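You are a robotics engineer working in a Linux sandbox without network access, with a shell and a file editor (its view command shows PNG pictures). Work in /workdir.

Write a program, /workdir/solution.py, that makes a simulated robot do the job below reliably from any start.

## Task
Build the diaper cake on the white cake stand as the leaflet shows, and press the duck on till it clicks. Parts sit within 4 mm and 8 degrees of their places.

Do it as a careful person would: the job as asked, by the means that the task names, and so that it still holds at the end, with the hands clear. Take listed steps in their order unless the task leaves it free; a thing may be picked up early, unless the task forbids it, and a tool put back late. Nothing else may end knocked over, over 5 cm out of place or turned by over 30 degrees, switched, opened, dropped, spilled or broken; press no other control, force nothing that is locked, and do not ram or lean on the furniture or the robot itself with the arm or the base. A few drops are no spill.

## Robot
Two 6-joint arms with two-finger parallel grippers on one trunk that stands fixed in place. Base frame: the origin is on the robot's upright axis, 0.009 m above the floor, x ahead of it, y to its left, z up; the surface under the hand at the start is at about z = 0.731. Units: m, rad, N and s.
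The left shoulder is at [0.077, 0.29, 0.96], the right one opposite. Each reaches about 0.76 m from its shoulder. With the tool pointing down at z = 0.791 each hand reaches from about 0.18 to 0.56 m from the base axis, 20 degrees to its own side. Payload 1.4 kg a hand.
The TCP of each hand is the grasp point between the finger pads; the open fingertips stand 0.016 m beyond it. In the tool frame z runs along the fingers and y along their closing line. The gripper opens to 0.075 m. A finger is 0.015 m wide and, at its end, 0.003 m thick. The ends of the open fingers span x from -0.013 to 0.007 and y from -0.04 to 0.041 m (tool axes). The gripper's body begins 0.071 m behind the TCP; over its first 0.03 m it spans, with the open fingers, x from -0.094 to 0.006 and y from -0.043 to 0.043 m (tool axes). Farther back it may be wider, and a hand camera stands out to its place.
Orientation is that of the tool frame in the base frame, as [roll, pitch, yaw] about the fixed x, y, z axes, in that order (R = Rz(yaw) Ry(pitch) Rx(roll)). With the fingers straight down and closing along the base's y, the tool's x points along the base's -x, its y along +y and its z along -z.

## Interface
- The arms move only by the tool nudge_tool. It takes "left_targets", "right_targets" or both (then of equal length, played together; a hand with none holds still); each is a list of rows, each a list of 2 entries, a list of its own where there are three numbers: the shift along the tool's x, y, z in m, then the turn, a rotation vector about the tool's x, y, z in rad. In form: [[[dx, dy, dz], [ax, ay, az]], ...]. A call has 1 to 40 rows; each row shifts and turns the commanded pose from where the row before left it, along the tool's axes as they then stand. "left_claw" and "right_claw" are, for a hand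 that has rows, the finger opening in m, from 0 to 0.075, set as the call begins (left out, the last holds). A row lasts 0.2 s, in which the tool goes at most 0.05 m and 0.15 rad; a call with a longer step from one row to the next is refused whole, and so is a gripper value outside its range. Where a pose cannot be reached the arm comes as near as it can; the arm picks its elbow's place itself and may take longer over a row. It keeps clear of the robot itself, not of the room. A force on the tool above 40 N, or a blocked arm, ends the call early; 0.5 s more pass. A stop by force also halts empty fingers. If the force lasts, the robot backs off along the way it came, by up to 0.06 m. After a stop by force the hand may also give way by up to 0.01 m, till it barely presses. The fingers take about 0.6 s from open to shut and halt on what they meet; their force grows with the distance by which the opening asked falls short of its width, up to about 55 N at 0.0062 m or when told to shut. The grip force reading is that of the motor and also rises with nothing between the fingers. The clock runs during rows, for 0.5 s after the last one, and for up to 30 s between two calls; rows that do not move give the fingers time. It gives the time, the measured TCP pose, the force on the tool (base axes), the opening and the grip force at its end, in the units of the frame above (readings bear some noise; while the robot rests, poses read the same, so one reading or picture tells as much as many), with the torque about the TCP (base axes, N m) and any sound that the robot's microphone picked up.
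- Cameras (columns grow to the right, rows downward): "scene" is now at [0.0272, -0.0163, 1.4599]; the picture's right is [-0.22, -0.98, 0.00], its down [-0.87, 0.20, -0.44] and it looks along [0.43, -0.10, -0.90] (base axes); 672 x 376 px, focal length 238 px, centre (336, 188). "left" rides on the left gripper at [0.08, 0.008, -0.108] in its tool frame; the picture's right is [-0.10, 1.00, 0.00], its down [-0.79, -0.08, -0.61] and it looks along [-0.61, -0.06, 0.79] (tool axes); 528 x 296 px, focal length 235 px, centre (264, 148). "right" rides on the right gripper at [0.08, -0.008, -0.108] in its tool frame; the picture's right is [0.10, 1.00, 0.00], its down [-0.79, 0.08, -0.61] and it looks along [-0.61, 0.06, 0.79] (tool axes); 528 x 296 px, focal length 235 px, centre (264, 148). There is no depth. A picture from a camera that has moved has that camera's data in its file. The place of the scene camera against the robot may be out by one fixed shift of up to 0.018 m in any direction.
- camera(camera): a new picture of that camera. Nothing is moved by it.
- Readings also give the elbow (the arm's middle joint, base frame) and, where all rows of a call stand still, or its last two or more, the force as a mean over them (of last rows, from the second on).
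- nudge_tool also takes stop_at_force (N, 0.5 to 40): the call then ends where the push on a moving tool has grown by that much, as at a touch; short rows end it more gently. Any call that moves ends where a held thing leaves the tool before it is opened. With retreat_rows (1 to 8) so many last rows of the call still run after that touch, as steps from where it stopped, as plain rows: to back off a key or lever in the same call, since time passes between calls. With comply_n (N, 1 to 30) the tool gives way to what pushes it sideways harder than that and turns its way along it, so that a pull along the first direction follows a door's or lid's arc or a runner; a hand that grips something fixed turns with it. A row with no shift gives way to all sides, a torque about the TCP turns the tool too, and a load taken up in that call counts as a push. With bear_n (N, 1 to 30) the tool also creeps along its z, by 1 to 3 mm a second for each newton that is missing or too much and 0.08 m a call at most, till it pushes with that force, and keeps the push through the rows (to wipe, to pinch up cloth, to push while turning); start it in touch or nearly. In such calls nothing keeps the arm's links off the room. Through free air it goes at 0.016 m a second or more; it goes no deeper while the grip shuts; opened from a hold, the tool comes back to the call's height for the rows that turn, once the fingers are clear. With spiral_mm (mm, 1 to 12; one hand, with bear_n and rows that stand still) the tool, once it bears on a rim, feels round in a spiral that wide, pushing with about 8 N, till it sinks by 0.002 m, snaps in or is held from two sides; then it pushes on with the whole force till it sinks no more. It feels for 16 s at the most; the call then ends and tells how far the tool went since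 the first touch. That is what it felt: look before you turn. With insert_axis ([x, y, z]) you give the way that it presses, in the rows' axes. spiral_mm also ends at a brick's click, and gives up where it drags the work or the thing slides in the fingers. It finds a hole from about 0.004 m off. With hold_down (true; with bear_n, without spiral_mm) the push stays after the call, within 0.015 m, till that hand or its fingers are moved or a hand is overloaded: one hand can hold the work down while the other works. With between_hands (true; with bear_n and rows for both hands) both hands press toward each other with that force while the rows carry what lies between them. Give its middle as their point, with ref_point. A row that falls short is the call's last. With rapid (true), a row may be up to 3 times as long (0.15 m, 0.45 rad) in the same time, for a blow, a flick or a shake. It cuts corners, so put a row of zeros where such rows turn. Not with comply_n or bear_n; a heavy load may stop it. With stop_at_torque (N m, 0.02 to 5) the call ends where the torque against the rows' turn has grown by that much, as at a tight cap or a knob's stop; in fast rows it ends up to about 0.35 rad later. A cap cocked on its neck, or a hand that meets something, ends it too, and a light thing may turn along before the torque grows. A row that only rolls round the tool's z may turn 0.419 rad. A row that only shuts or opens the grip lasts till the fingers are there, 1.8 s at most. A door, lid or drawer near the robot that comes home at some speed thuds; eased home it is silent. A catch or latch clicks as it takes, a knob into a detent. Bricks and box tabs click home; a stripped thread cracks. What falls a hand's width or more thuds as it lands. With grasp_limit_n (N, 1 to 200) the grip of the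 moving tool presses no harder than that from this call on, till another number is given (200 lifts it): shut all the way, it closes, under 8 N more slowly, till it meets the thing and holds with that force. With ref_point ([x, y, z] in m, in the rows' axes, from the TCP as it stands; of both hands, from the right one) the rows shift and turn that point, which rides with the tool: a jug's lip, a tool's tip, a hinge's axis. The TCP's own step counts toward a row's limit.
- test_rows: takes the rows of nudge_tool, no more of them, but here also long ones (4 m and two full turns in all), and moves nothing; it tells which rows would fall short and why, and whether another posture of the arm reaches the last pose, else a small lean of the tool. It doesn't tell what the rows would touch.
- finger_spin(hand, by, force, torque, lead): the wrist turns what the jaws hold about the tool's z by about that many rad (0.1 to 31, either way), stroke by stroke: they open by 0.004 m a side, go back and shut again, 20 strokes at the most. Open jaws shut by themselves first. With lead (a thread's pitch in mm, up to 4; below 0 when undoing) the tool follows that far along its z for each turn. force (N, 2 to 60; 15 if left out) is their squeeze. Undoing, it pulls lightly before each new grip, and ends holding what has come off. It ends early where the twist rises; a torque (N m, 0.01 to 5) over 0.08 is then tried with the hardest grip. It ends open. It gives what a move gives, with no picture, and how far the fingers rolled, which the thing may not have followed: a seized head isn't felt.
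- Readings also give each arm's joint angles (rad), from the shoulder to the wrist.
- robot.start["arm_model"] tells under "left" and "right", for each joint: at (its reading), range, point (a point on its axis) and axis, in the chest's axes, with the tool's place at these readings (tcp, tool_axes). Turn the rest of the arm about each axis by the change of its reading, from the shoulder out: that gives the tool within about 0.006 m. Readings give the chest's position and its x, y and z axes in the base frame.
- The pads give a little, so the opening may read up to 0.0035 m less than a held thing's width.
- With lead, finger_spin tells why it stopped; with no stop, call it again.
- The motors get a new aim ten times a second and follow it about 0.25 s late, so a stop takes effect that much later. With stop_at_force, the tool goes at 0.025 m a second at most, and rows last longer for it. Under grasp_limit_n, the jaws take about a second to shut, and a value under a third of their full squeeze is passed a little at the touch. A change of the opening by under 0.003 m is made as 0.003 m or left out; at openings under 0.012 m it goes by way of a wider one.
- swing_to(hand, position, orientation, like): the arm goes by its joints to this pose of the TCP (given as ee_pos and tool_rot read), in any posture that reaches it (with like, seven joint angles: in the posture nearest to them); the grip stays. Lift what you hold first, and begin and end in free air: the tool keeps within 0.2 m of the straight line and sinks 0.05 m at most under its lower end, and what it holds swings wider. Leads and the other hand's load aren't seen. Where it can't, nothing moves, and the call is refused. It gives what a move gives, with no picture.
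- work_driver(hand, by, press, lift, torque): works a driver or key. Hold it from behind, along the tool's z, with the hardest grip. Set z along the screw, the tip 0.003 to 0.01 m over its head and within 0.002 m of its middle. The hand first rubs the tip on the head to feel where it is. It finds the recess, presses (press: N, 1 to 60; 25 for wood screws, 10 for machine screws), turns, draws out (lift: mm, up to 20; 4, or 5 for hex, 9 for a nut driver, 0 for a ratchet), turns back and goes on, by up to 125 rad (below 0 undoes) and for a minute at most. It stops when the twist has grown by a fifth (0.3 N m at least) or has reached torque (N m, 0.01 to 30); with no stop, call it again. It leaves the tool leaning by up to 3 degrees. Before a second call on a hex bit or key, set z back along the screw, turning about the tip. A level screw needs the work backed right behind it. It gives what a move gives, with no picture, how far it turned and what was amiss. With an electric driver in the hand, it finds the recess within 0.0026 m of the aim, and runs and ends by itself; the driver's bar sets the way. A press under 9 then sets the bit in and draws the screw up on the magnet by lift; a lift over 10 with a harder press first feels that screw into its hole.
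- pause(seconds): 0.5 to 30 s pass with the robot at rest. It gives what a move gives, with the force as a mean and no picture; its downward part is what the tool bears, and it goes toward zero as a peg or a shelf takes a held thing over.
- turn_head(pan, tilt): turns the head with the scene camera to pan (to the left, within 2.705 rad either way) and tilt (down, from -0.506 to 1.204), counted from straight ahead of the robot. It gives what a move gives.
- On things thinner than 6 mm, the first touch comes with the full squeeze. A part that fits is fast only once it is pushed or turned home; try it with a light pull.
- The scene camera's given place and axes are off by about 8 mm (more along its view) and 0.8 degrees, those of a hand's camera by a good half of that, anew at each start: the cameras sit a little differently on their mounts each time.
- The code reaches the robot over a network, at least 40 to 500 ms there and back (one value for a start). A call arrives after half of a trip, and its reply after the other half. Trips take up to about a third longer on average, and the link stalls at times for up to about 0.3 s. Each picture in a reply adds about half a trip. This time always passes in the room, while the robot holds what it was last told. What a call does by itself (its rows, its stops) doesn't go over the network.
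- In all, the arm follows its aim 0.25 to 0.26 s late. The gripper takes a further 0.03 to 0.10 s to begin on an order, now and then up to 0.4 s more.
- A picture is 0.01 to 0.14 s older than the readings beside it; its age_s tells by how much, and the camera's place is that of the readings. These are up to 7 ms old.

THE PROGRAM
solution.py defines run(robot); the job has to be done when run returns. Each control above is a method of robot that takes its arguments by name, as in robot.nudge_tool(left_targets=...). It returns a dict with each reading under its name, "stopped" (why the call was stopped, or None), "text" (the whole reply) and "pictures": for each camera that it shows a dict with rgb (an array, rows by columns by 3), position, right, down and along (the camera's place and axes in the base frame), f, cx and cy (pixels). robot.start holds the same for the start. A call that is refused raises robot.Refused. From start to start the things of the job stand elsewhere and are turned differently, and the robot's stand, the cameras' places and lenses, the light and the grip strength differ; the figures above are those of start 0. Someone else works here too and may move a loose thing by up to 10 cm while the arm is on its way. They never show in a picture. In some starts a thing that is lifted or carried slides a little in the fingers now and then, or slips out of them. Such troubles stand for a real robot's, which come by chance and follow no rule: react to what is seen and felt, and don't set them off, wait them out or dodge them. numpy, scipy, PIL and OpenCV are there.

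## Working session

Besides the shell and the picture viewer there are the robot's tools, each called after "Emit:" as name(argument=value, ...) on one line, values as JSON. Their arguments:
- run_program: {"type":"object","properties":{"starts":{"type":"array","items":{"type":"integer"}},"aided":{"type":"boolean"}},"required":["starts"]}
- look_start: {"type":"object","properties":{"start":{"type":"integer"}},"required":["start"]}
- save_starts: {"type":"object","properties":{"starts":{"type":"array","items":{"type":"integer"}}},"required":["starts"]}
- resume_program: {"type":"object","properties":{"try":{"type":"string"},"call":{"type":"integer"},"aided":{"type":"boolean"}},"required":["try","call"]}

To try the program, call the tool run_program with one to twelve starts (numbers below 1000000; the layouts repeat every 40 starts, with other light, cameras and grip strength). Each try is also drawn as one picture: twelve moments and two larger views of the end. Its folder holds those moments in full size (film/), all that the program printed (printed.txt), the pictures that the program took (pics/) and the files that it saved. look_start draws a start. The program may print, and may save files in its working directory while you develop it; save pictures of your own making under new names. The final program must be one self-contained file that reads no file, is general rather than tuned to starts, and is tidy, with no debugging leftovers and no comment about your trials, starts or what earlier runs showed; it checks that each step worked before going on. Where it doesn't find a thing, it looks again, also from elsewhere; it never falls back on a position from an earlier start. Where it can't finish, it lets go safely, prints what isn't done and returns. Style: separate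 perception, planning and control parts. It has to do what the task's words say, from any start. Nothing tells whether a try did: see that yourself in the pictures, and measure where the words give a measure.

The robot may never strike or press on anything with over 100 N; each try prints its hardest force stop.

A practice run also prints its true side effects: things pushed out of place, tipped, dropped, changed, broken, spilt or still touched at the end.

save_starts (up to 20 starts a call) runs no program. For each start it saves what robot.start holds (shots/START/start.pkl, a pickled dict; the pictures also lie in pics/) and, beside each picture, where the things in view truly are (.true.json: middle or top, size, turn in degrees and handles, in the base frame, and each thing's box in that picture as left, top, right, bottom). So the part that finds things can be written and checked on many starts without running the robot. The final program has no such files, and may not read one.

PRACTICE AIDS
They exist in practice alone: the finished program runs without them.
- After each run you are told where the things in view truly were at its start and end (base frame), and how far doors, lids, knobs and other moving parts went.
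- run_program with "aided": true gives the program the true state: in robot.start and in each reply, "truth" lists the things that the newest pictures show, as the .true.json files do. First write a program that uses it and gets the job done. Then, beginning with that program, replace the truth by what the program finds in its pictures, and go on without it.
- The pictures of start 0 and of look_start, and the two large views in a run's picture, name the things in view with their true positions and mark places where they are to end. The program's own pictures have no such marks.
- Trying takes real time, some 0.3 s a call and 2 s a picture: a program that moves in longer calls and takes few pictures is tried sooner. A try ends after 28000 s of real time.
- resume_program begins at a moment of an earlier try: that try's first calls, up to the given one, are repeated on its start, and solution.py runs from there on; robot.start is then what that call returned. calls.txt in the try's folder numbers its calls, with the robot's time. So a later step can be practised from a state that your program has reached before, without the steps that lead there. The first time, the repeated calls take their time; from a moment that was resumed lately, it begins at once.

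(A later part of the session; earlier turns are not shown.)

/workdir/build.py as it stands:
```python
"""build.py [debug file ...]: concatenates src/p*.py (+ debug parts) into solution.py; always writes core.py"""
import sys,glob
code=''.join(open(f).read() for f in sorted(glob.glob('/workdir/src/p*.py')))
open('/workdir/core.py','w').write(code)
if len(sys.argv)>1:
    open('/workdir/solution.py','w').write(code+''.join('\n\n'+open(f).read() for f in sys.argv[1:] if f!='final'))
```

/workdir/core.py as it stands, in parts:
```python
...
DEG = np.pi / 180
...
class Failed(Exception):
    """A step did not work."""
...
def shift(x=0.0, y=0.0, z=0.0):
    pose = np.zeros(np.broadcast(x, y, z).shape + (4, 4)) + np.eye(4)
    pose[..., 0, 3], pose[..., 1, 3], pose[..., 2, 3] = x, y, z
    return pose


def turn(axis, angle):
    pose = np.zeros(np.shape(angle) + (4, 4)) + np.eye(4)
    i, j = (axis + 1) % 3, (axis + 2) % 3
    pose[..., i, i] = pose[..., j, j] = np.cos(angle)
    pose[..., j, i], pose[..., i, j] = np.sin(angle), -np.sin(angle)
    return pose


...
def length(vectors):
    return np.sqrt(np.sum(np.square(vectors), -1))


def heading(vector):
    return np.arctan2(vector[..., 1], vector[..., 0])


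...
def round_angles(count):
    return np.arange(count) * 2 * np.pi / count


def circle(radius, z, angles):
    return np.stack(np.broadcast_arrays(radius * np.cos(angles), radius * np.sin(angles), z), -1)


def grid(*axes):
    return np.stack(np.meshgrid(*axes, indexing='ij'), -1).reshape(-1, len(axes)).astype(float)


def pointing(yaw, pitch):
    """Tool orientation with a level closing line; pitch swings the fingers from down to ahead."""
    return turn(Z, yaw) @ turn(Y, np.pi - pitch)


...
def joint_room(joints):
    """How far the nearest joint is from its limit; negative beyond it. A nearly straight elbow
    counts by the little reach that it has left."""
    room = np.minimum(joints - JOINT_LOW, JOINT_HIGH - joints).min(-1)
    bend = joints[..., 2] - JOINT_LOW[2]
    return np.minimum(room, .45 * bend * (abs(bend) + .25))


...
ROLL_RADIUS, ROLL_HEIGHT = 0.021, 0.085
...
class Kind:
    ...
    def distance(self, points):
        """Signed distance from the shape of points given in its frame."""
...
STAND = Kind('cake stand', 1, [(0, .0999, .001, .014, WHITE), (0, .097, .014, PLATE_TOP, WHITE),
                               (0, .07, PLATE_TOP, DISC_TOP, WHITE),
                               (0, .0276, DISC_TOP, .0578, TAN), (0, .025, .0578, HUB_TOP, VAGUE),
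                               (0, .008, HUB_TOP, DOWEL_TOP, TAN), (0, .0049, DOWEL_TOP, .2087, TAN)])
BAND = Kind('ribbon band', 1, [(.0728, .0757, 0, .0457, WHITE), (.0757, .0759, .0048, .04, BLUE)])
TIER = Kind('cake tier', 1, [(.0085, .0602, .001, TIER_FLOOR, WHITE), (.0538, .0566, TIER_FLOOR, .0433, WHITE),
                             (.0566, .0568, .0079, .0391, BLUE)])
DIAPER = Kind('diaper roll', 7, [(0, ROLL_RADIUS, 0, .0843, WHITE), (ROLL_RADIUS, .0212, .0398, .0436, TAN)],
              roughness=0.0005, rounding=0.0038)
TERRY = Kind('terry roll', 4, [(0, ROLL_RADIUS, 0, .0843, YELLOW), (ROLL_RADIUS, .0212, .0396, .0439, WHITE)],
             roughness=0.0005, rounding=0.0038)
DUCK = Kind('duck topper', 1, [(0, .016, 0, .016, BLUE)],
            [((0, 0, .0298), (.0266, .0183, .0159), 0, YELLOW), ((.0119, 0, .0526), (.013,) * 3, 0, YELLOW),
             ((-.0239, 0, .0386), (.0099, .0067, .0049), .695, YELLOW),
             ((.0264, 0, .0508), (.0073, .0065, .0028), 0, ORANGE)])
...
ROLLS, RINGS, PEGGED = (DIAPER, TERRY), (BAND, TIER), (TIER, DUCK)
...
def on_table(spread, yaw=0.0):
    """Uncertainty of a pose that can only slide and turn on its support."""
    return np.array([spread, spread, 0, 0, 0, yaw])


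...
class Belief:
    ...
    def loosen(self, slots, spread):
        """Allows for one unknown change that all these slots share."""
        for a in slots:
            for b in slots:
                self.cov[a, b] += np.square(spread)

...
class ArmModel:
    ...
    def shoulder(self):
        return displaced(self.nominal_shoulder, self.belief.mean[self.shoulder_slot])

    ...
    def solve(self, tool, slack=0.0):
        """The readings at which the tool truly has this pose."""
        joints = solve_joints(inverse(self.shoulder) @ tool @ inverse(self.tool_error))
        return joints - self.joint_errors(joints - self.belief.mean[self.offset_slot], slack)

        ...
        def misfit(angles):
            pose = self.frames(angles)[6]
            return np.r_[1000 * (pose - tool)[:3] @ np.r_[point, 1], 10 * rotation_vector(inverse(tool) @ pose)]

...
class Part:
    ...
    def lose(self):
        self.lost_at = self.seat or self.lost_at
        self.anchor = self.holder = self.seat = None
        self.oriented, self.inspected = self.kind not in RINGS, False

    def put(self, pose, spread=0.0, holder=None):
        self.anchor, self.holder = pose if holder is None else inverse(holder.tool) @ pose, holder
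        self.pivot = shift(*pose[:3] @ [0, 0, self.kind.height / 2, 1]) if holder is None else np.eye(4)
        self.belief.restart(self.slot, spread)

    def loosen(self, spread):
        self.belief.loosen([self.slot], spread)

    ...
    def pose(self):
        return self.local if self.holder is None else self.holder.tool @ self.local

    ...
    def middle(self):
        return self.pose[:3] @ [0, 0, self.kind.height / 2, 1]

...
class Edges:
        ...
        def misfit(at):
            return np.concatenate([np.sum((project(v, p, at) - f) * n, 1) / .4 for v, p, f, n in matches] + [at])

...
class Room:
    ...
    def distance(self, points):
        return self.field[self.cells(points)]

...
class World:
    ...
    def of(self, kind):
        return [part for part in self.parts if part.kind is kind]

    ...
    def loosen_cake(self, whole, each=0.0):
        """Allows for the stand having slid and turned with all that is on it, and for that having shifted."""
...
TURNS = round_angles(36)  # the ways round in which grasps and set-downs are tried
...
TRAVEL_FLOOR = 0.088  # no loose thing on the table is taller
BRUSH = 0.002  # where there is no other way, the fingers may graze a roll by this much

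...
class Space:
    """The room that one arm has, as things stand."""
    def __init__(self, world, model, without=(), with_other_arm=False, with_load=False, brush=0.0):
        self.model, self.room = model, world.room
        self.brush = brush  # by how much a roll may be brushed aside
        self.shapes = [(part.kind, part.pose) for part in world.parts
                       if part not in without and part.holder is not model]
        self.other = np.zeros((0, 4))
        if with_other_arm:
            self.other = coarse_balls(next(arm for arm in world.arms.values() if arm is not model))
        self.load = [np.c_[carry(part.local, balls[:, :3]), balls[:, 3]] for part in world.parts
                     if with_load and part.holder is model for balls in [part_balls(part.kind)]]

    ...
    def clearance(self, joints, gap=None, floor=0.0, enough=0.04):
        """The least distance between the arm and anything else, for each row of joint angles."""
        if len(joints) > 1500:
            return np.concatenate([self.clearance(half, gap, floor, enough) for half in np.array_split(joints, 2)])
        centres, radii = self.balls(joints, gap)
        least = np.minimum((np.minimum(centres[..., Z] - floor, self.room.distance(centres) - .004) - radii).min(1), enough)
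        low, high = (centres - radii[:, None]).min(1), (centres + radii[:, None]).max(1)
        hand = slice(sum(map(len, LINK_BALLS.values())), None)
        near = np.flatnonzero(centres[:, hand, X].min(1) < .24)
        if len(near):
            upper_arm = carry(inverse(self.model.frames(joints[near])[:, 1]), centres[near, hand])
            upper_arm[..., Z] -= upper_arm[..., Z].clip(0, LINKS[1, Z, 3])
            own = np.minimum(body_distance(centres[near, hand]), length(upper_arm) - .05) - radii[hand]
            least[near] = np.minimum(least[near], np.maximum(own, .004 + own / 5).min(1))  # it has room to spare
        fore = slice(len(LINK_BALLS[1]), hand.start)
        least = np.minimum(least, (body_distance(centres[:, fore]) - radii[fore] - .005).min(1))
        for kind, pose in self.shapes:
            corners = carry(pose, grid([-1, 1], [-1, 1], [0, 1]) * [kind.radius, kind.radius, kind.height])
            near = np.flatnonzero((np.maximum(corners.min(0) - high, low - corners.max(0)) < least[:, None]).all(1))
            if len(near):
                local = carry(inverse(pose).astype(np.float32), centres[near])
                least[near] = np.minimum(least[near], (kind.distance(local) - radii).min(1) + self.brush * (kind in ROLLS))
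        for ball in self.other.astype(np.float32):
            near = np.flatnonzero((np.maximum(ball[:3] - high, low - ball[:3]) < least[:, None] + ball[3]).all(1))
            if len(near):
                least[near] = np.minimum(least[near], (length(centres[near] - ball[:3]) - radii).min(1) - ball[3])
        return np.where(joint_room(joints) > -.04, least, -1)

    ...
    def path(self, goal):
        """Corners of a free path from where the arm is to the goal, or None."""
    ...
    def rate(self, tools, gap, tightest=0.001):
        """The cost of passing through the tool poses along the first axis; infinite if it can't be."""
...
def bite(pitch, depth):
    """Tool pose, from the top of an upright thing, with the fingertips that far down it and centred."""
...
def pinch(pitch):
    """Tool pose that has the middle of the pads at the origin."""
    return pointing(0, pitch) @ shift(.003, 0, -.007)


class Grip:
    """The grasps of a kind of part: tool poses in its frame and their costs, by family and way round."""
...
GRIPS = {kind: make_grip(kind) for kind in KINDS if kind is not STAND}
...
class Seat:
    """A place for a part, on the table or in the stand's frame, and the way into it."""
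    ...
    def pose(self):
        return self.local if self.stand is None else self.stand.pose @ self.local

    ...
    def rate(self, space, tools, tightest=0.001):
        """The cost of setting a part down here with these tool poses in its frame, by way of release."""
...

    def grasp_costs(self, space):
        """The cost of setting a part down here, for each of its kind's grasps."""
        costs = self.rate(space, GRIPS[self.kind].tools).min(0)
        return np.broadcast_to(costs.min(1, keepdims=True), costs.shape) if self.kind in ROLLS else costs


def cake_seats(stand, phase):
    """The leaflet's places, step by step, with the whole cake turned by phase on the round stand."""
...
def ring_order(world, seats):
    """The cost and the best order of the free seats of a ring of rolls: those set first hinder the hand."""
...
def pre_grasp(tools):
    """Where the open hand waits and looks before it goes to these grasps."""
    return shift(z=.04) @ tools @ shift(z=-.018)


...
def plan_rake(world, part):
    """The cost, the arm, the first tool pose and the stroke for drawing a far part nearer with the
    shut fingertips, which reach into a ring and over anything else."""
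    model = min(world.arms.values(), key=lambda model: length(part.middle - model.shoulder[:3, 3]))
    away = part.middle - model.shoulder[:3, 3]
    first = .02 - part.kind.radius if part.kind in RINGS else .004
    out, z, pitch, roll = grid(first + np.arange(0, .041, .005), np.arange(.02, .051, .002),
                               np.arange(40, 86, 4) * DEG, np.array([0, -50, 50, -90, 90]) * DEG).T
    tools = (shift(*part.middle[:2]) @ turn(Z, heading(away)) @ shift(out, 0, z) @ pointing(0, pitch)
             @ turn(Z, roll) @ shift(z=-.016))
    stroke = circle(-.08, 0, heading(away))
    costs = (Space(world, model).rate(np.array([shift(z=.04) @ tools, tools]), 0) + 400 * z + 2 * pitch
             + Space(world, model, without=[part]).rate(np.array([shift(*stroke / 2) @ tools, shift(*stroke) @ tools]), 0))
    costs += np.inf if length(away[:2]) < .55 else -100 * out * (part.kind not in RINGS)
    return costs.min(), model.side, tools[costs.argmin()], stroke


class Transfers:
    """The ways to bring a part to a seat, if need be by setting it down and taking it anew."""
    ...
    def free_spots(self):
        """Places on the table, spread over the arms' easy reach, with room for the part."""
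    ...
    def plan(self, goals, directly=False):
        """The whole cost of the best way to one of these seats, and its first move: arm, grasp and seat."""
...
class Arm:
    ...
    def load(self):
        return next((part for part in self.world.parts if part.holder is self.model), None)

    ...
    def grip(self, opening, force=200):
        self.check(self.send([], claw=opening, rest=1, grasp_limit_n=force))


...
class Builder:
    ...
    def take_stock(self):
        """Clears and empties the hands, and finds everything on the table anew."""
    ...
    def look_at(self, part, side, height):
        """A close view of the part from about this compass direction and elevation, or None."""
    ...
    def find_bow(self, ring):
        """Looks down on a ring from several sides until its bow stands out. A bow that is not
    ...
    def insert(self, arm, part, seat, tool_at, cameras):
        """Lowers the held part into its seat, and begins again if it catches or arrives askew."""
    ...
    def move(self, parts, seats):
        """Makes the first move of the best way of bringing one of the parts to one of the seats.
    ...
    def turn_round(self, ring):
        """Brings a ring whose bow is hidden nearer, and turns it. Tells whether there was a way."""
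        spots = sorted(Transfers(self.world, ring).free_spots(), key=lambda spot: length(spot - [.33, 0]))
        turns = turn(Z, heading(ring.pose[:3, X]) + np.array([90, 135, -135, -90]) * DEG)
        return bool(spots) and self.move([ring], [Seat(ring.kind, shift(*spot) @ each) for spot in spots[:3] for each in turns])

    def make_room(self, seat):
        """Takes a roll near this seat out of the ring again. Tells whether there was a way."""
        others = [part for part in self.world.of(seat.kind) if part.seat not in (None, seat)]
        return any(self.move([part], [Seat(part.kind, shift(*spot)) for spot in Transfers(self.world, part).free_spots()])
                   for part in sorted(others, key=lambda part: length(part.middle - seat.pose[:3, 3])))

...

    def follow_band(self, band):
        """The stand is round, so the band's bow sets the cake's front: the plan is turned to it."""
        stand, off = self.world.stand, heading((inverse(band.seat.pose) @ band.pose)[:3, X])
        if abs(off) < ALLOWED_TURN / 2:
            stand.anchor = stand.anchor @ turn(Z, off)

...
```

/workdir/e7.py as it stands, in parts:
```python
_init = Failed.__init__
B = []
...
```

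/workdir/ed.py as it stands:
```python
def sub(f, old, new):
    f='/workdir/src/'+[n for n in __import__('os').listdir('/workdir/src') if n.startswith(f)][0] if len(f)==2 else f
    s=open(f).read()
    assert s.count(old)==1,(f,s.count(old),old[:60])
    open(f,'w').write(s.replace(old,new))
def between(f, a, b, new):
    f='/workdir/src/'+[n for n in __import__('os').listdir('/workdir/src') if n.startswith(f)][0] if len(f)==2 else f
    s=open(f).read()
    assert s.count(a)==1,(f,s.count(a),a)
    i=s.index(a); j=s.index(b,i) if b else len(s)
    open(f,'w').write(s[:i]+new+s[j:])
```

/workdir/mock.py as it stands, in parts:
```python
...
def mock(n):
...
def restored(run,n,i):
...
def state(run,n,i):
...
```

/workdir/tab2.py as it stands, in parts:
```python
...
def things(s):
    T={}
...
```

```bash
cd /workdir && cat > t_lag.py <<'E'
from tools import *
import glob,re
for run in map(int,sys.argv[1:]):
  for d in sorted(glob.glob(f'runs/{run:03d}_*')):
    log,L=pickle.load(open(d+'/log.pkl','rb'))
    tr=[l.split(None,1) for l in open(d+'/trace.txt') if l[0].isdigit()];o=[]
    for name,z in (('diaper roll',63.5),('terry roll',152.5)):
        e=[int(a) for a,b in tr if b.startswith('RELEASED') and name[:5] in b]
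        if not e: continue
        known=[]
        for l in L:
            if l[0]>e[-1]+25: break
            if l[0]<=e[-1]: est=l[4]
            T=l[-1];S=[t for t in T if t['name']=='cake stand']
            if not S: continue
            S=S[0]
            for t in T:
                dd=(np.array(t['centre'])-S['centre'])*1e3+[0,0,105];c=complex(*dd[:2])
                if t['name']==name and abs(c)<60 and abs(dd[2]-z)<2: known=[k for k in known if abs(k-c)>15]+[c]
        c=[p for k,p in est if k=='cake stand'][0][:3,3]
        E=np.array([complex(*(p[:2,3]-c[:2])*1e3) for k,p in est if k==name])
        o.append(np.sort([abs(E-k).min() for k in known]).round(1)[::-1][:3])
    print(d[5:],*o)
E
python t_lag.py 20 21; cat > t_14.py <<'E'
from mock import *
b=state(21,14,334);w=b.world;p=w.of(TIER)[0]
T=Transfers(w,p);print(p.middle,np.isfinite(T.take).sum((1,2)),plan_rake(w,p)[0],T.plan(b.seats[TIER])[0])
for m in w.arms.values(): print(length((p.middle-m.shoulder[:3,3])[:2]))
print([(q.kind.name,q.middle.round(2)) for q in w.parts if length(q.middle-p.middle)<.3 and not q.seat], w.room.distance(p.middle[None]))
E
python t_14.py
```

```text
020_start1 [1.6 1.4 1.2] [1.1 0.9 0.8]
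020_start10 [1.4 1.  1. ] [1.1 0.6 0.4]
020_start11
020_start16 [1.6 1.5 1.5]
020_start21 [1.4 1.  0.8] [0.8 0.7 0.6]
020_start22 [1.2 0.9 0.8] [0.9 0.8 0.6]
020_start25 [1.1 1.1 1. ] [1.3 1.2 1.1]
020_start27 [1.7 1.1 1. ] [1.8 0.7 0.6]
020_start3 [1.1 1.1 1. ] [1.3 0.7 0.7]
020_start34
020_start4 [1.3 1.  1. ] [1.  0.8 0.3]
020_start6
021_start11 [1.1 1.  0.8] [0.7 0.5 0.4]
021_start12 [1.3 1.1 1.1] [1.3 1.2 0.9]
021_start13 [1.4 1.3 1. ] [0.8 0.7 0.7]
021_start14 [1.5 1.3 1.2] [1.3 0.3 0.1]
021_start15 [1.4 1.2 1. ] [1.  0.5 0.5]
021_start16 [1.9 1.2 1. ] [1.7 1.6 1.2]
021_start28 [1.8 1.4 1.2] [1.3 0.8 0.6]
021_start30 [1.3 1.3 1.1]
021_start34 [1.2 1.2 1.2] [2.9 1.2 0.7]
021_start6 [0.8 0.8 0.8] [2.  0.9 0.6]
021_start8 [1.7 1.3 1.1] [0.7 0.4 0.3]
021_start9 [1.5 1.3 1.2] [1.7 1.  1. ]
[0.73 0.06 0.02] [0 0] inf inf
0.7069751677621599
0.7622472128741004
[('cake stand', array([0.48, 0.15, 0.1 ])), ('cake tier', array([0.73, 0.06, 0.02])), ('terry roll', array([ 0.67, -0.18,  0.04])), ('terry roll', array([0.54, 0.01, 0.04]))] [0.12]
```

```bash
cd /workdir && cat >> t_14.py <<'E'
print([t['centre'] for t in things(14) if 'tier' in t['name']])
m=w.arms['left'];tools=p.pose@T.grip.tools
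for nm,tl in (('pre',pre_grasp(tools)),('at',tools)):
    j=m.solve(tl);r=joint_room(j);print(nm,(r>.015).sum(),((r>.015)&np.isfinite(T.grip.costs)).sum())
    ok=r>.015
    print(np.sort(T.spaces[0].clearance(j[ok],.03))[::-1][:10]*1e3)
for q in w.parts:
    if q is not p:
        T2=Transfers(w,p,[q]); n=np.isfinite(T2.take).sum()
        if n: print(q.kind.name,q.middle,n)
T2=Transfers(w,p,w.parts);print(np.isfinite(T2.take).sum())
import copy
for q in w.parts:
    if q is not p and q is not w.stand: q.lose()
print(plan_rake(w,p)[0]); w.stand.lose(); print(plan_rake(w,p)[0])
E
python t_14.py
```

```text
[0.73 0.06 0.02] [0 0] inf inf
0.7069751677621599
0.7622472128741004
[('cake stand', array([0.48, 0.15, 0.1 ])), ('cake tier', array([0.73, 0.06, 0.02])), ('terry roll', array([ 0.67, -0.18,  0.04])), ('terry roll', array([0.54, 0.01, 0.04]))] [0.12]
[[0.719, 0.056, 0.757]]
pre 20 10
[16.13 16.08 15.23 11.85 11.17 10.97 10.31  5.69  4.71  4.  ]
at 11 5
[ -4.16  -4.16  -4.16  -4.17  -4.76  -5.11  -6.    -7.89  -8.4  -12.03]
0
18.139259618217817
14.00536620487942
```

```bash
cd /workdir && cat > t_take2.py <<'E'
from mock import *
ext=float(sys.argv[1])
for n in map(int,sys.argv[2:]):
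    w=mock(n);st=w.stand;st.anchor=shift(*st.anchor[:3,3]);S=cake_seats(st,0);o=[]
    for kind,seats in S.items():
        sh=lambda p:min((p.middle-m.shoulder[:3,3] for m in w.arms.values()),key=length)
        for p,s in zip(sorted(w.of(kind),key=lambda p:length(sh(p))),seats):
            d=length(sh(p)[:2])
            if d>.6:
                p.put(shift(*circle(ext,0,heading(sh(p))))@p.pose)
                T=Transfers(w,p)
                if not np.isfinite(T.take).any():
                    o.append(f"{kind.name[:6]} {d:.3f} rake {plan_rake(w,p)[0]:.0f}")
            p.put(s.pose);p.seat=s
    if o: print(n,o,flush=True)
E
(python t_take2.py .015 $(seq 0 19) > /tmp/a.txt & python t_take2.py .015 $(seq 20 39) > /tmp/b.txt; wait; cat /tmp/a.txt /tmp/b.txt)
```

```text
14 ['cake t 0.703 rake 24']
21 ['cake t 0.707 rake 17', 'duck t 0.737 rake 23']
24 ['cake t 0.730 rake 20']
25 ['cake t 0.695 rake 16']
```

```bash
cd /workdir && cat > t_14.py <<'E'
from mock import *
b=state(21,14,334);w=b.world;part=w.of(TIER)[0];model=w.arms['left']
away = part.middle - model.shoulder[:3, 3]
first = .02 - part.kind.radius
for yaw in (0,-15,15,-30,30):
  for lat in (0,-.02,.02):
    out, z, pitch, roll = grid(first + np.arange(0, .041, .005), np.arange(.02, .051, .002),np.arange(40, 86, 4) * DEG, np.array([0, -50, 50, -90, 90]) * DEG).T
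    tools = (shift(*part.middle[:2]) @ turn(Z, heading(away)) @ shift(out, lat, z) @ pointing(yaw*DEG, pitch)@ turn(Z, roll) @ shift(z=-.016))
    stroke = circle(-.08, 0, heading(away))
    a=Space(w, model).rate(np.array([shift(z=.04) @ tools, tools]), 0);ok=np.isfinite(a)
    print(yaw,lat,ok.sum(),[np.isfinite(Space(w, model, without=[part]).rate(np.array([shift(*stroke*k) @ tools[ok]]), 0)).sum() if ok.any() else 0 for k in (.25,.5,.75,1)])
E
python t_14.py
```

```text
0 0 520 [np.int64(248), np.int64(52), np.int64(0), np.int64(0)]
0 -0.02 828 [np.int64(357), np.int64(75), np.int64(17), np.int64(0)]
0 0.02 280 [np.int64(172), np.int64(101), np.int64(24), np.int64(0)]
-15 0 312 [np.int64(177), np.int64(109), np.int64(45), np.int64(0)]
-15 -0.02 398 [np.int64(200), np.int64(145), np.int64(73), np.int64(2)]
-15 0.02 262 [np.int64(120), np.int64(61), np.int64(34), np.int64(0)]
15 0 755 [np.int64(374), np.int64(121), np.int64(16), np.int64(0)]
15 -0.02 542 [np.int64(267), np.int64(92), np.int64(17), np.int64(0)]
15 0.02 633 [np.int64(315), np.int64(135), np.int64(8), np.int64(0)]
-30 0 9 [np.int64(3), np.int64(0), np.int64(0), np.int64(0)]
-30 -0.02 189 [np.int64(45), np.int64(10), np.int64(0), np.int64(0)]
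-30 0.02 0 [0, 0, 0, 0]
30 0 739 [np.int64(313), np.int64(75), np.int64(12), np.int64(0)]
30 -0.02 695 [np.int64(411), np.int64(78), np.int64(39), np.int64(15)]
30 0.02 605 [np.int64(188), np.int64(87), np.int64(12), np.int64(0)]
```

```bash
cd /workdir && cat > /tmp/e.py <<'E'
import sys; sys.path.insert(0,'/workdir')
from ed import *
between('p3','''    stroke = circle(-.08, 0, heading(away))
''','''    return costs.min(), model.side, tools[costs.argmin()], stroke''','''    reaching = Space(world, model).rate(np.array([shift(z=.04) @ tools, tools]), 0) + 400 * z + 2 * pitch
    reaching += np.inf if length(away[:2]) < .55 else -100 * out * (part.kind not in RINGS)
    for far in (.08, .05, .025):
        stroke = circle(-far, 0, heading(away))
        drawing = np.array([shift(*stroke / 2) @ tools, shift(*stroke) @ tools])
        costs = reaching + Space(world, model, without=[part]).rate(drawing, 0)
        if np.isfinite(costs).any():
            break
''')
sub('p3','''    def grasp_costs(self, space):
''','''    def hemmed_in(self, world):
        return all(np.isinf(self.grasp_costs(Space(world, model))).all() for model in world.arms.values())

    def grasp_costs(self, space):
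''')
between('p5','''    def make_room(self, seat):''','''    def follow_band(self, band):''','''    def make_room(self, pose, others):
        """Takes the nearest roll among these parts away from the pose. Tells whether there was a way."""
        for part in sorted(others, key=lambda part: length(part.middle - pose[:3, 3])):
            if part.kind in ROLLS and ROLL_RADIUS < length((part.pose - pose)[:2, 3]) < .2:
                spots = [spot for spot in Transfers(self.world, part).free_spots() if length(spot - pose[:2, 3]) > .2]
                if spots and self.move([part], [Seat(part.kind, shift(*spot)) for spot in spots]):
                    return True
        return False

    def correct(self, seated):
        """Sets a part anew that does not sit well, if need be after taking its neighbours out.
        Tells whether anything was moved."""
        astray = [part for part in seated if part.seat.misfit(part) > min(.5 + .12 * part.placings, 1)]
        return (any(self.move([part], [part.seat]) for part in astray)
                or any(self.make_room(part.pose, seated) for part in astray if part.seat.misfit(part) > .88))

    def advance(self, loose, seated, seats):
        """Makes one move toward filling the next free seat. Tells whether there was a way."""
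        order = ring_order(self.world, seats)[1] if len(seats) > 1 else [0]
        if any(self.move(loose, [seats[i]]) for i in order):
            return True
        if seats[order[0]].hemmed_in(self.world):
            return self.make_room(seats[order[0]].pose, seated)
        bystanders = [part for part in self.world.parts if not part.seat]
        return any(map(self.draw_nearer, loose)) or any(self.make_room(part.pose, bystanders) for part in loose)

    def fill(self, kind, seats):
        """Fills the seats of one step."""
        world = self.world
        for count in range(4 * len(seats) + 10):
            if len(world.of(kind)) < kind.count and all(part.seat for part in world.of(kind)):
                self.take_stock()
            seated = [part for part in world.of(kind) if part.seat]
            loose = [part for part in world.of(kind) if not part.seat]
            for part in seated + loose:
                if not part.inspected:
                    self.inspect(part)
            if world.clicked:
                return
            if count < 2 and any(not part.oriented and self.turn_round(part) for part in loose) or self.correct(seated):
                continue
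            if len(seated) == len(seats):
                return
            if not loose:
                raise Failed(f'a {kind.name} is not to be seen')
            if not self.advance(loose, seated, seats):
                raise Failed(f'no hand can bring the {kind.name} to its place')
        raise Failed(f'the {kind.name} does not stay in its place')

    def inspect(self, part):
        """Finds out which way a part faces, where that matters, and looks over a full ring of rolls."""
        if part.kind in RINGS:
            self.find_bow(part)
        if part.kind is BAND and part.seat:
            self.follow_band(part)
        if part.kind in ROLLS and sum(bool(each.seat) for each in self.world.of(part.kind)) == part.kind.count:
            self.world.loosen_cake(.0005, .0012)
            self.look_at(part, heading(part.middle - self.world.stand.middle), 72 * DEG)
        if part.kind is DUCK and part.seat:
            part.loosen(on_table(0, .12))
            for height, aside in ((50, 0), (70, 180)):
                self.look_at(part, heading(part.pose[:3, X]) + aside * DEG, height * DEG)
        part.inspected = True

''')
E
python /tmp/e.py; python build.py dbg.py e7.py; cat > t_14.py <<'E'
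from mock import *
b=state(21,14,334);w=b.world;part=w.of(TIER)[0];print(plan_rake(w,part)[::3])
Builder.transfer=lambda b,arm,part,g,s:print('transfer',arm.side,part.kind.name,part.middle,s.pose[:3,3],bool(s.stand))
b=state(21,30,416);w=b.world;D=w.of(DIAPER);t=time.time()
print(b.advance([p for p in D if not p.seat],[p for p in D if p.seat],b.seats[DIAPER]),time.time()-t)
print(b.seats[DIAPER][2].hemmed_in(w),b.make_room(b.seats[DIAPER][2].pose,[p for p in D if p.seat]),time.time()-t)
w,v=restored(21,8,434);b.world=w;S=cake_seats(w.stand,(111-90)*DEG)[DIAPER]
for p in w.of(DIAPER): p.seat=min(S,key=lambda s:s.misfit(p));p.placings=1;print(round(p.seat.misfit(p),2),p.middle)
t=time.time();print(b.correct(w.of(DIAPER)),time.time()-t)
E
python t_14.py
```

```text
(np.float64(24.042672266508973), array([-0.05,  0.02,  0.  ]))
transfer right diaper roll [ 0.54 -0.09  0.06] [0.49 0.12 0.  ] False
True 4.6615073680877686
transfer right diaper roll [ 0.54 -0.09  0.06] [0.49 0.12 0.  ] False
True True 8.274821519851685
0.48 [ 0.5  -0.12  0.06]
0.34 [ 0.59 -0.08  0.06]
0.09 [ 0.53 -0.04  0.06]
0.49 [ 0.57 -0.05  0.06]
0.33 [ 0.54 -0.14  0.06]
1.19 [ 0.49 -0.08  0.06]
0.16 [ 0.58 -0.12  0.06]
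transfer left diaper roll [ 0.49 -0.08  0.06] [ 0.5  -0.08  0.02] True
True 0.43412065505981445
```

```bash
cd /workdir && cat > /tmp/e.py <<'E'
import sys; sys.path.insert(0,'/workdir')
from ed import *
sub('p3',' + self.brush * (kind in ROLLS))',' + self.brush)')
sub('p3','# by how much a roll may be brushed aside','# by how much it may come closer to the parts than usual')
sub('p3','BRUSH = 0.002  # where there is no other way, the fingers may graze a roll by this much','BRUSH = 0.002  # the share of the usual clearance that is given up where there is no other way')
E
python /tmp/e.py; python build.py dbg.py e7.py; python t_14.py; cat > t_r30.py <<'E'
from mock import *
b=state(21,30,416);w=b.world
seats=b.seats[DIAPER]
for m in w.arms.values():
  for keep in ([STAND],[BAND],[DIAPER],[]):
    sp=Space(w,m,without=[p for p in w.parts if p.kind not in keep])
    print(m.side,[k.name for k in keep],seats[2].rate(sp,GRIPS[DIAPER].tools).min((1,2)))
print([(p.kind.name,p.middle) for p in w.parts if not p.seat])
E
python t_r30.py
```

```text
(np.float64(24.042672266508973), array([-0.05,  0.02,  0.  ]))
transfer left diaper roll [ 0.59 -0.09  0.06] [ 0.42 -0.21  0.  ] False
True 3.691521644592285
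transfer left diaper roll [ 0.59 -0.09  0.06] [ 0.42 -0.21  0.  ] False
True True 6.250811815261841
0.48 [ 0.5  -0.12  0.06]
0.34 [ 0.59 -0.08  0.06]
0.09 [ 0.53 -0.04  0.06]
0.49 [ 0.57 -0.05  0.06]
0.33 [ 0.54 -0.14  0.06]
1.19 [ 0.49 -0.08  0.06]
0.16 [ 0.58 -0.12  0.06]
transfer left diaper roll [ 0.49 -0.08  0.06] [ 0.5  -0.08  0.02] True
True 0.4790990352630615
left ['cake stand'] [2.79  inf  inf  inf  inf]
left ['ribbon band'] [0.24  inf  inf  inf  inf]
left ['diaper roll'] [ inf  inf  inf  inf 7.72]
left [] [0.24  inf  inf  inf  inf]
right ['cake stand'] [2.64  inf  inf  inf  inf]
right ['ribbon band'] [0.1  1.14 1.74 3.6  6.91]
right ['diaper roll'] [inf inf inf 4.6 5.1]
right [] [0.1 inf inf inf inf]
[('cake stand', array([ 0.56, -0.14,  0.1 ])), ('cake tier', array([ 0.34, -0.46,  0.02])), ('duck topper', array([ 0.67, -0.34,  0.02])), ('terry roll', array([ 0.6 , -0.44,  0.04])), ('terry roll', array([ 0.34, -0.18,  0.04])), ('terry roll', array([ 0.38, -0.28,  0.04])), ('terry roll', array([ 0.47, -0.32,  0.04])), ('diaper roll', array([0.47, 0.24, 0.04]))]
```

```bash
cd /workdir && cat > t_r30.py <<'E'
from mock import *
np.set_printoptions(precision=1,linewidth=200)
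b=state(21,30,416);w=b.world
seats=b.seats[DIAPER];p=[p for p in w.of(DIAPER) if not p.seat][0]
for br in (0,.002,.003,.004,.005):
  T=Transfers(w,p,brush=br)
  for i,sp in enumerate(T.spaces): print(br,i,seats[2].grasp_costs(sp)[:,0])
print(T.take.min(-1))
print(np.array([c for s,c in T.table_stops]).min(0)[...,0])
for q in w.of(DIAPER):
    if q.seat: q.put(q.seat.pose)
T=Transfers(w,p)
for i,sp in enumerate(T.spaces): print('nominal',i,seats[2].grasp_costs(sp)[:,0])
for q in w.parts:
    if not q.seat and q is not w.stand and q is not p: q.lose()
T=Transfers(w,p)
for i,sp in enumerate(T.spaces): print('nominal, bare',i,seats[2].grasp_costs(sp)[:,0])
E
python t_r30.py
```

```text
0 0 [inf inf inf inf inf inf inf inf inf inf inf inf inf inf]
0 1 [inf inf inf inf inf inf inf inf inf inf inf inf inf inf]
0.002 0 [inf inf inf inf inf inf inf inf inf inf inf inf 7.2 inf]
0.002 1 [inf inf inf inf inf inf inf inf inf inf inf inf 6.7 inf]
0.003 0 [inf inf inf inf inf inf inf inf inf inf inf inf 6.3 inf]
0.003 1 [inf inf inf inf inf inf inf inf inf inf inf inf 5.9 inf]
0.004 0 [ inf  inf  inf  inf  inf  inf  inf  inf  inf  inf 10.4  inf  5.6  inf]
0.004 1 [inf inf inf inf inf inf inf inf inf inf 7.9 inf 5.3 inf]
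0.005 0 [inf inf inf inf inf inf inf inf inf inf 9.3 inf 5.1 inf]
0.005 1 [inf inf inf inf inf inf inf inf inf inf 6.8 inf 4.9 inf]
[[0.2 1.3 0.2 1.2 0.3 1.3 0.5 1.5 0.8 1.7 1.1 2.  inf 2.3]
 [inf inf inf inf inf inf inf inf 0.9 2.  1.  2.  inf 2.2]]
[[0.2 0.2 0.2 0.2 0.2 0.2 0.2 0.2 0.2 0.2 0.2 0.2 inf 0.2]
 [0.2 0.2 0.2 0.2 0.2 0.2 0.2 0.2 0.2 0.2 0.2 0.2 inf 0.2]]
nominal 0 [inf inf inf inf inf inf inf inf inf inf inf inf 8.3 inf]
nominal 1 [inf inf inf inf inf inf inf inf inf inf inf inf 8.5 inf]
nominal, bare 0 [inf inf inf inf inf inf inf inf inf inf inf inf 8.3 inf]
nominal, bare 1 [inf inf inf inf inf inf inf inf inf inf inf inf 8.5 inf]
```

```bash
cd /workdir && cat > /tmp/e.py <<'E'
import sys; sys.path.insert(0,'/workdir')
from ed import *
between('p3','''        families = [(shift(z=kind.height) @ tool, cost + .6 * pitch ** 2) for pitch in np.array([0, 15, 30, 45, 57, 67, 74]) * DEG''','''        return Grip(families, TURNS >= 0''','''        pitches = np.array([0, 15, 30, 45, 57, 67, 74]) * DEG
        families = [(shift(z=kind.height - .013) @ pinch(pitch), .6 * pitch ** 2) for pitch in pitches[:-1]]
        families += [(shift(z=kind.height) @ bite(pitch, .013), 1 + .6 * pitch ** 2) for pitch in pitches]
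''')
E
python /tmp/e.py; python build.py dbg.py e7.py; cat > t_ring.py <<'E'
from mock import *
for n in map(int,sys.argv[1:]):
    w=mock(n);st=w.stand;st.anchor=shift(*st.anchor[:3,3]);t=time.time()
    if min(length((st.middle-m.shoulder[:3,3])[:2]) for m in w.arms.values())<.5: continue
    o=[round(ring_order(w,cake_seats(st,ph)[DIAPER])[0]) for ph in round_angles(6)/7]
    print(n,st.middle[:2],o,[round(ring_order(w,cake_seats(st,ph)[TERRY])[0]) for ph in round_angles(2)/4],f'{time.time()-t:.0f}s',flush=True)
E
(python t_ring.py $(seq 0 19) > /tmp/a.txt & python t_ring.py $(seq 20 39) > /tmp/b.txt; wait; cat /tmp/a.txt /tmp/b.txt)
```

```text
1 [ 0.56 -0.02] [10, 12, 12, 10, 9, 9] [8, 8] 14s
2 [ 0.54 -0.12] [11, 13, 13, 11, 11, 11] [6, 5] 15s
4 [ 0.59 -0.18] [18, 111, 111, 111, 111, 111] [7, 7] 11s
7 [0.51 0.06] [9, 9, 12, 9, 9, 9] [7, 5] 15s
8 [ 0.54 -0.1 ] [12, 14, 14, 12, 12, 12] [7, 7] 13s
10 [ 0.59 -0.14] [16, 21, 112, 112, 112, 15] [8, 6] 11s
11 [ 0.58 -0.06] [10, 13, 108, 13, 10, 10] [8, 6] 13s
16 [0.53 0.07] [10, 11, 10, 10, 10, 10] [8, 8] 15s
20 [ 0.51 -0.06] [11, 11, 10, 10, 11, 11] [6, 5] 16s
21 [ 0.57 -0.08] [10, 13, 108, 12, 10, 10] [8, 8] 13s
22 [0.6  0.04] [15, 109, 110, 14, 11, 12] [11, 9] 12s
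23 [ 0.51 -0.05] [12, 12, 11, 11, 11, 11] [6, 4] 16s
24 [0.55 0.12] [15, 16, 14, 12, 12, 12] [12, 10] 13s
25 [0.58 0.13] [109, 109, 14, 13, 11, 14] [7, 5] 12s
26 [0.51 0.01] [12, 14, 12, 12, 12, 12] [7, 5] 16s
27 [ 0.58 -0.  ] [13, 14, 14, 13, 11, 11] [8, 6] 13s
28 [ 0.58 -0.01] [11, 13, 14, 12, 10, 10] [8, 6] 12s
30 [ 0.56 -0.14] [12, 14, 109, 18, 13, 11] [7, 7] 12s
31 [ 0.53 -0.03] [12, 12, 13, 11, 11, 11] [7, 5] 14s
37 [ 0.57 -0.03] [14, 17, 15, 13, 12, 14] [8, 7] 13s
39 [ 0.54 -0.02] [9, 10, 10, 9, 9, 9] [6, 5] 14s
```

```bash
cd /workdir && cat > t_ring2.py <<'E'
from mock import *
import core
br=float(sys.argv[1])
_i=Space.__init__
def init(s,*a,**k): _i(s,*a,**k); s.brush=br
Space.__init__=init
if sys.argv[2]=='x':
    pitches = np.array([0, 15, 30, 45, 57, 67, 74]) * DEG
    f = [(shift(z=.085 - .013) @ pinch(pitch), .6 * pitch ** 2) for pitch in pitches[:-1]]
    f += [(shift(z=.085) @ bite(pitch, .013), 1 + .6 * pitch ** 2) for pitch in pitches]
    f += [(shift(z=.085 - .010) @ pinch(72*DEG), 1.2)]
    GRIPS[DIAPER]=Grip(f, TURNS >= 0, 2 * ROLL_RADIUS, .068, 15, (.025, .047))
for n in map(int,sys.argv[3:]):
    w=mock(n);st=w.stand;st.anchor=shift(*st.anchor[:3,3]);t=time.time()
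    print(np.array([c for s,c in Transfers(w,w.of(DIAPER)[0]).table_stops]).min((0,1))[...,0].round(1))
    o=[round(ring_order(w,cake_seats(st,ph)[DIAPER])[0]) for ph in round_angles(6)/7]
    print(sys.argv[1:3],n,st.middle[:2],o,f'{time.time()-t:.0f}s',flush=True)
E
(python t_ring2.py .002 o 4 10 22 > /tmp/a.txt & python t_ring2.py 0 x 4 10 22 > /tmp/b.txt; wait; cat /tmp/a.txt /tmp/b.txt)
```

```text
[0.2 0.2 0.2 0.2 0.2 0.2 0.2 0.2 0.2 0.2 0.2 0.2 0.2]
['.002', 'o'] 4 [ 0.59 -0.18] [15, 20, 110, 110, 110, 18] 10s
[0.2 0.2 0.2 0.2 0.2 0.2 0.2 0.2 0.2 0.2 0.2 0.2 0.2]
['.002', 'o'] 10 [ 0.59 -0.14] [14, 18, 111, 111, 22, 14] 12s
[0.3 0.2 0.2 0.2 0.2 0.2 0.3 0.2 0.2 0.2 0.2 0.2 0.2]
['.002', 'o'] 22 [0.6  0.04] [13, 109, 17, 12, 11, 12] 13s
[0.2 0.2 0.2 0.2 0.2 0.2 0.2 0.2 0.2 0.2 0.2 0.2 0.2 0.6]
['0', 'x'] 4 [ 0.59 -0.18] [13, 19, 20, 110, 20, 14] 12s
[0.2 0.2 0.2 0.2 0.2 0.2 0.2 0.2 0.2 0.2 0.2 0.2 0.2 0.5]
['0', 'x'] 10 [ 0.59 -0.14] [14, 15, 21, 22, 15, 13] 13s
[0.3 0.2 0.2 0.2 0.2 0.2 0.3 0.2 0.2 0.2 0.2 0.2 0.2 0.6]
['0', 'x'] 22 [0.6  0.04] [12, 19, 13, 11, 11, 12] 14s
```

```bash
cd /workdir && sed -i "s/if sys.argv\[2\]=='x':/if sys.argv[2]!='o':/; s/f += \[(shift(z=.085 - .010) @ pinch(72\*DEG), 1.2)\]/f += [(shift(z=.085 - d) @ pinch(a*DEG), 1.2) for d,a in eval(sys.argv[2])]/" t_ring2.py; (python t_ring2.py 0 "[(.009,73)]" 4 10 22 > /tmp/a.txt & python t_ring2.py 0 "[(.009,73),(.009,62)]" 4 10 22 > /tmp/b.txt; wait; cat /tmp/a.txt /tmp/b.txt); sed -n 60,259p src/p0_model.py
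```

```text
[0.2 0.2 0.2 0.2 0.2 0.2 0.2 0.2 0.2 0.2 0.2 0.2 0.2 0.9]
['0', '[(.009,73)]'] 4 [ 0.59 -0.18] [13, 15, 16, 110, 16, 14] 13s
[0.2 0.2 0.2 0.2 0.2 0.2 0.2 0.2 0.2 0.2 0.2 0.2 0.2 0.9]
['0', '[(.009,73)]'] 10 [ 0.59 -0.14] [14, 15, 17, 17, 14, 13] 13s
[0.3 0.2 0.2 0.2 0.2 0.2 0.3 0.2 0.2 0.2 0.2 0.2 0.2 0.9]
['0', '[(.009,73)]'] 22 [0.6  0.04] [12, 14, 13, 11, 11, 12] 13s
[0.2 0.2 0.2 0.2 0.2 0.2 0.2 0.2 0.2 0.2 0.2 0.2 0.2 0.9 0.2]
['0', '[(.009,73),(.009,62)]'] 4 [ 0.59 -0.18] [13, 15, 16, 110, 16, 14] 14s
[0.2 0.2 0.2 0.2 0.2 0.2 0.2 0.2 0.2 0.2 0.2 0.2 0.2 0.9 0.2]
['0', '[(.009,73),(.009,62)]'] 10 [ 0.59 -0.14] [14, 15, 17, 17, 14, 13] 15s
[0.3 0.2 0.2 0.2 0.2 0.2 0.3 0.2 0.2 0.2 0.2 0.2 0.2 0.9 0.2]
['0', '[(.009,73),(.009,62)]'] 22 [0.6  0.04] [12, 14, 13, 11, 11, 12] 15s

def carry(pose, points):
    """The points (n x 3), given in the pose's frame, in the frame outside it."""
    return points @ np.swapaxes(pose[..., :3, :3], -1, -2) + pose[..., None, :3, 3]


def displaced(pose, step):
    """The pose shifted by step[:3] and turned about its own origin by step[3:]."""
    out = pose.copy()
    out[:3, :3] = cv2.Rodrigues(np.array(step[3:], float))[0] @ pose[:3, :3]
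    out[:3, 3] += step[:3]
    return out


def mirrored(pose):
    """The pose of a symmetric thing as a mirror across y shows it."""
    flip = np.diag([1, -1, 1, 1])
    return flip @ pose @ flip


def rotation_vector(pose):
    return Rotation.from_matrix(pose[..., :3, :3]).as_rotvec()


def length(vectors):
    return np.sqrt(np.sum(np.square(vectors), -1))


def heading(vector):
    return np.arctan2(vector[..., 1], vector[..., 0])


def wrap(angle):
    return (angle + np.pi) % (2 * np.pi) - np.pi


def round_angles(count):
    return np.arange(count) * 2 * np.pi / count


def circle(radius, z, angles):
    return np.stack(np.broadcast_arrays(radius * np.cos(angles), radius * np.sin(angles), z), -1)


def grid(*axes):
    return np.stack(np.meshgrid(*axes, indexing='ij'), -1).reshape(-1, len(axes)).astype(float)


def pointing(yaw, pitch):
    """Tool orientation with a level closing line; pitch swings the fingers from down to ahead."""
    return turn(Z, yaw) @ turn(Y, np.pi - pitch)


# ---- The arms ----

TABLE_HEIGHT = 0.738  # nominal; the cameras find the true one
JOINT_AXES = (Z, Y, Y, Y, X, Z)
LINKS = shift(*np.array([[.02, 0, 0], [0, 0, .264], [-.06, 0, .245], [0, 0, .074], [0, 0, 0],
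                         [.044, 0, .1663]]).T)
JOINT_LOW = np.array([-2.0, -1.5, 0.34, -1.53, -1.5, -2.05])
JOINT_HIGH = np.array([2.0, 2.05, 3.0, 1.53, 1.5, 2.05])
WIDE_OPEN = 0.075


def link_frames(joints):
    """The frames of the six joints and of the tool, from the shoulder."""
    frames, pose = [], np.eye(4)
    for i, axis in enumerate(JOINT_AXES):
        frames.append(pose @ turn(axis, joints[..., i]))
        pose = frames[-1] @ LINKS[i]
    return np.stack(frames + [pose], -3)


def solve_joints(tool):
    """Joint angles for tool poses given from the shoulder; too far a pose gives a straight elbow."""
    wrist = (tool @ inverse(LINKS[5]))[..., :3, 3]
    swing = heading(wrist)
    local = turn(Z, -swing) @ tool
    slope = np.arctan2(local[..., 0, 2], local[..., 2, 2]) % (2 * np.pi)
    out = length(wrist[..., :2]) - LINKS[0, X, 3] - LINKS[3, Z, 3] * np.sin(slope)
    up = wrist[..., 2] - LINKS[3, Z, 3] * np.cos(slope)
    upper, fore = length(LINKS[1:3, :3, 3])
    bend = np.arccos(np.clip((out ** 2 + up ** 2 - upper ** 2 - fore ** 2) / (2 * upper * fore), -1, 1))
    shoulder = np.arctan2(out, up) - np.arctan2(fore * np.sin(bend), upper + fore * np.cos(bend))
    elbow = bend - np.arctan2(LINKS[2, X, 3], LINKS[2, Z, 3])
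    return np.stack([swing, shoulder, elbow, slope - shoulder - elbow,
                     np.arcsin(np.clip(-local[..., 1, 2], -1, 1)),
                     np.arctan2(local[..., 1, 0], local[..., 1, 1])], -1)


def joint_room(joints):
    """How far the nearest joint is from its limit; negative beyond it. A nearly straight elbow
    counts by the little reach that it has left."""
    room = np.minimum(joints - JOINT_LOW, JOINT_HIGH - joints).min(-1)
    bend = joints[..., 2] - JOINT_LOW[2]
    return np.minimum(room, .45 * bend * (abs(bend) + .25))


def ball_row(start, end, radius, count):
    return np.c_[np.linspace(start, end, count), np.full(count, radius)]


def finger_balls():
    """One finger as balls (x, y, z, radius) in the tool frame, with its pad at y = 0."""
    rows = []
    for z in (.0145, .011, .007, .003, -.002, -.007, -.013, -.019, -.026, -.034, -.043, -.053):
        radius = np.interp(z, (-.055, -.046, -.014, .013), (.0233, .0195, .0065, .003)) / 2
        back = np.interp(z, (-.058, -.044, .0134, .016), (-.085, -.0573, -.009, -.005)) + radius
        front = .0072 - radius
        count = int((front - back) / max(.005, radius)) + 2
        rows.append(ball_row((back, radius, z), (front, radius, z), radius, count))
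    corners = [[.004, .0205, -.055, .004], [.0045, .0168, -.046, .0035], [.0045, .0105, -.03, .003]]
    return np.vstack(rows + [corners, ball_row((-.082, .019, -.057), (-.052, .018, -.052), .009, 4)])


FINGER_BALLS = finger_balls()
PALM_BALLS = np.vstack([ball_row((x, -.031, -.075), (x, .031, -.075), .014, 5)
                        for x in np.linspace(-.082, -.006, 6)])
CAMERA_BALLS = np.vstack([ball_row((-.01, 0, -.118), (.07, 0, -.118), .008, 9),
                          ball_row((.087, -.008, -.118), (.087, .008, -.118), .016, 2)])
MOTOR_BALLS = np.vstack([ball_row((-.044, 0, -.11), (-.044, 0, -.185), .034, 4),
                         ball_row((-.086, -.012, -.103), (-.086, .012, -.103), .02, 2)])
LINK_BALLS = {1: ball_row((0, 0, .1), (0, 0, .264), .042, 5),
              2: ball_row((-.06, 0, .01), (-.06, 0, .245), .036, 7),
              3: ball_row((-.065, 0, .02), (-.065, 0, .074), .038, 2)}


def body_distance(points):
    """How far points are from the robot's shelf, shoulders and mast, beyond the room it keeps there."""
    x, y, z = points[..., X], abs(points[..., Y]), points[..., Z]
    shelf = length(np.maximum(np.stack([x - .145, y - .42, z - .1], -1), 0)) - .026
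    shoulder = np.hypot(np.maximum(np.hypot(x - .06, y - .3) - .05, 0), np.maximum(z - .22, 0)) - .028
    return np.minimum(np.minimum(shelf, shoulder), np.hypot(x + .02, y) - .105)


def hand_pieces(gap):
    """The hand as groups of balls in the tool frame: two fingers, palm, motor, camera."""
    finger = FINGER_BALLS + [0, gap / 2, 0, 0]
    return [finger, finger * [1, -1, 1, 1], PALM_BALLS, MOTOR_BALLS, CAMERA_BALLS]


# ---- The parts ----

WOOD, WHITE, BLUE, YELLOW, ORANGE, TAN, VAGUE = range(7)
PLATE_TOP, DISC_TOP, HUB_TOP, DOWEL_TOP, PEG_TOP = 0.016, 0.021, 0.066, 0.197, 0.210
ROLL_RADIUS, ROLL_HEIGHT = 0.021, 0.085
TIER_FLOOR = 0.004


class Kind:
    """A part's shape: tubes (inner radius, outer radius, bottom, top, colour) about its z axis
    and eggs (centre, half axes, tilt about y, colour). VAGUE pieces give no outline."""

    def __init__(self, name, count, tubes, eggs=(), roughness=0.0003, rounding=0.0):
        self.name, self.count, self.tubes = name, count, tubes
        self.roughness, self.rounding = roughness, rounding
        self.eggs = [(shift(*centre) @ turn(Y, tilt), np.array(half), colour)
                     for centre, half, tilt, colour in eggs]
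        self.radius = max([tube[1] for tube in tubes] + [abs(c[X]) + h[X] for c, h, _, _ in eggs])
        self.height = max([tube[3] for tube in tubes] + [c[Z] + h[Z] for c, h, _, _ in eggs])
        self.size = np.hypot(self.radius, self.height / 2)

    def distance(self, points):
        """Signed distance from the shape of points given in its frame."""
        across, up = np.hypot(points[..., X], points[..., Y]), points[..., Z]
        nearest = np.full(up.shape, np.inf)
        for inner, outer, bottom, top, _ in self.tubes:
            a = np.maximum(across - outer, inner - across) if inner else across - outer
            b = np.maximum(up - top, bottom - up)
            nearest = np.minimum(nearest, np.where((a > 0) & (b > 0), np.hypot(a, b), np.maximum(a, b)))
        for frame, half, _ in self.eggs:
            unit = carry(inverse(frame), points) / half + 1e-9
            nearest = np.minimum(nearest, length(unit) * (length(unit) - 1) / length(unit / half))
        return nearest


STAND = Kind('cake stand', 1, [(0, .0999, .001, .014, WHITE), (0, .097, .014, PLATE_TOP, WHITE),
                               (0, .07, PLATE_TOP, DISC_TOP, WHITE),
                               (0, .0276, DISC_TOP, .0578, TAN), (0, .025, .0578, HUB_TOP, VAGUE),
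                               (0, .008, HUB_TOP, DOWEL_TOP, TAN), (0, .0049, DOWEL_TOP, .2087, TAN)])
BAND = Kind('ribbon band', 1, [(.0728, .0757, 0, .0457, WHITE), (.0757, .0759, .0048, .04, BLUE)])
TIER = Kind('cake tier', 1, [(.0085, .0602, .001, TIER_FLOOR, WHITE), (.0538, .0566, TIER_FLOOR, .0433, WHITE),
                             (.0566, .0568, .0079, .0391, BLUE)])
DIAPER = Kind('diaper roll', 7, [(0, ROLL_RADIUS, 0, .0843, WHITE), (ROLL_RADIUS, .0212, .0398, .0436, TAN)],
              roughness=0.0005, rounding=0.0038)
TERRY = Kind('terry roll', 4, [(0, ROLL_RADIUS, 0, .0843, YELLOW), (ROLL_RADIUS, .0212, .0396, .0439, WHITE)],
             roughness=0.0005, rounding=0.0038)
DUCK = Kind('duck topper', 1, [(0, .016, 0, .016, BLUE)],
            [((0, 0, .0298), (.0266, .0183, .0159), 0, YELLOW), ((.0119, 0, .0526), (.013,) * 3, 0, YELLOW),
             ((-.0239, 0, .0386), (.0099, .0067, .0049), .695, YELLOW),
             ((.0264, 0, .0508), (.0073, .0065, .0028), 0, ORANGE)])
KINDS = (STAND, BAND, TIER, DUCK, TERRY, DIAPER)
ROLLS, RINGS, PEGGED = (DIAPER, TERRY), (BAND, TIER), (TIER, DUCK)
BOW = -90 * DEG  # where a ring has its bow, in its own frame
# A bow's half width, how far it stands out, the height of its middle and the half height of its ends.
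BOW_SIZES = {BAND: (.02575, .003, .02575, .008), TIER: (.0192, .00225, .0265, .006)}

# How things rest on the table when they are not upright.
DUCK_LYING = shift(0, .029, .026) @ turn(Y, -4.6 * DEG) @ turn(X, 106 * DEG)
ROLL_LYING = shift(-ROLL_HEIGHT / 2, 0, ROLL_RADIUS) @ turn(Y, 90 * DEG)
```

```bash
cd /workdir && cat > /tmp/e.py <<'E'
import sys; sys.path.insert(0,'/workdir')
from ed import *
sub('p3','''        return Grip(families, TURNS >= 0''','''        families += [(shift(z=kind.height - .0095) @ pinch(72.5 * DEG), 2)]
        return Grip(families, TURNS >= 0''')
E
python /tmp/e.py; python build.py dbg.py e7.py; python t_14.py | head -4
```

```text
(np.float64(24.042672266508973), array([-0.05,  0.02,  0.  ]))
transfer right diaper roll [0.47 0.24 0.04] [ 0.61 -0.13  0.02] True
True 0.19032073020935059
transfer left diaper roll [ 0.59 -0.09  0.06] [ 0.42 -0.21  0.  ] False
```

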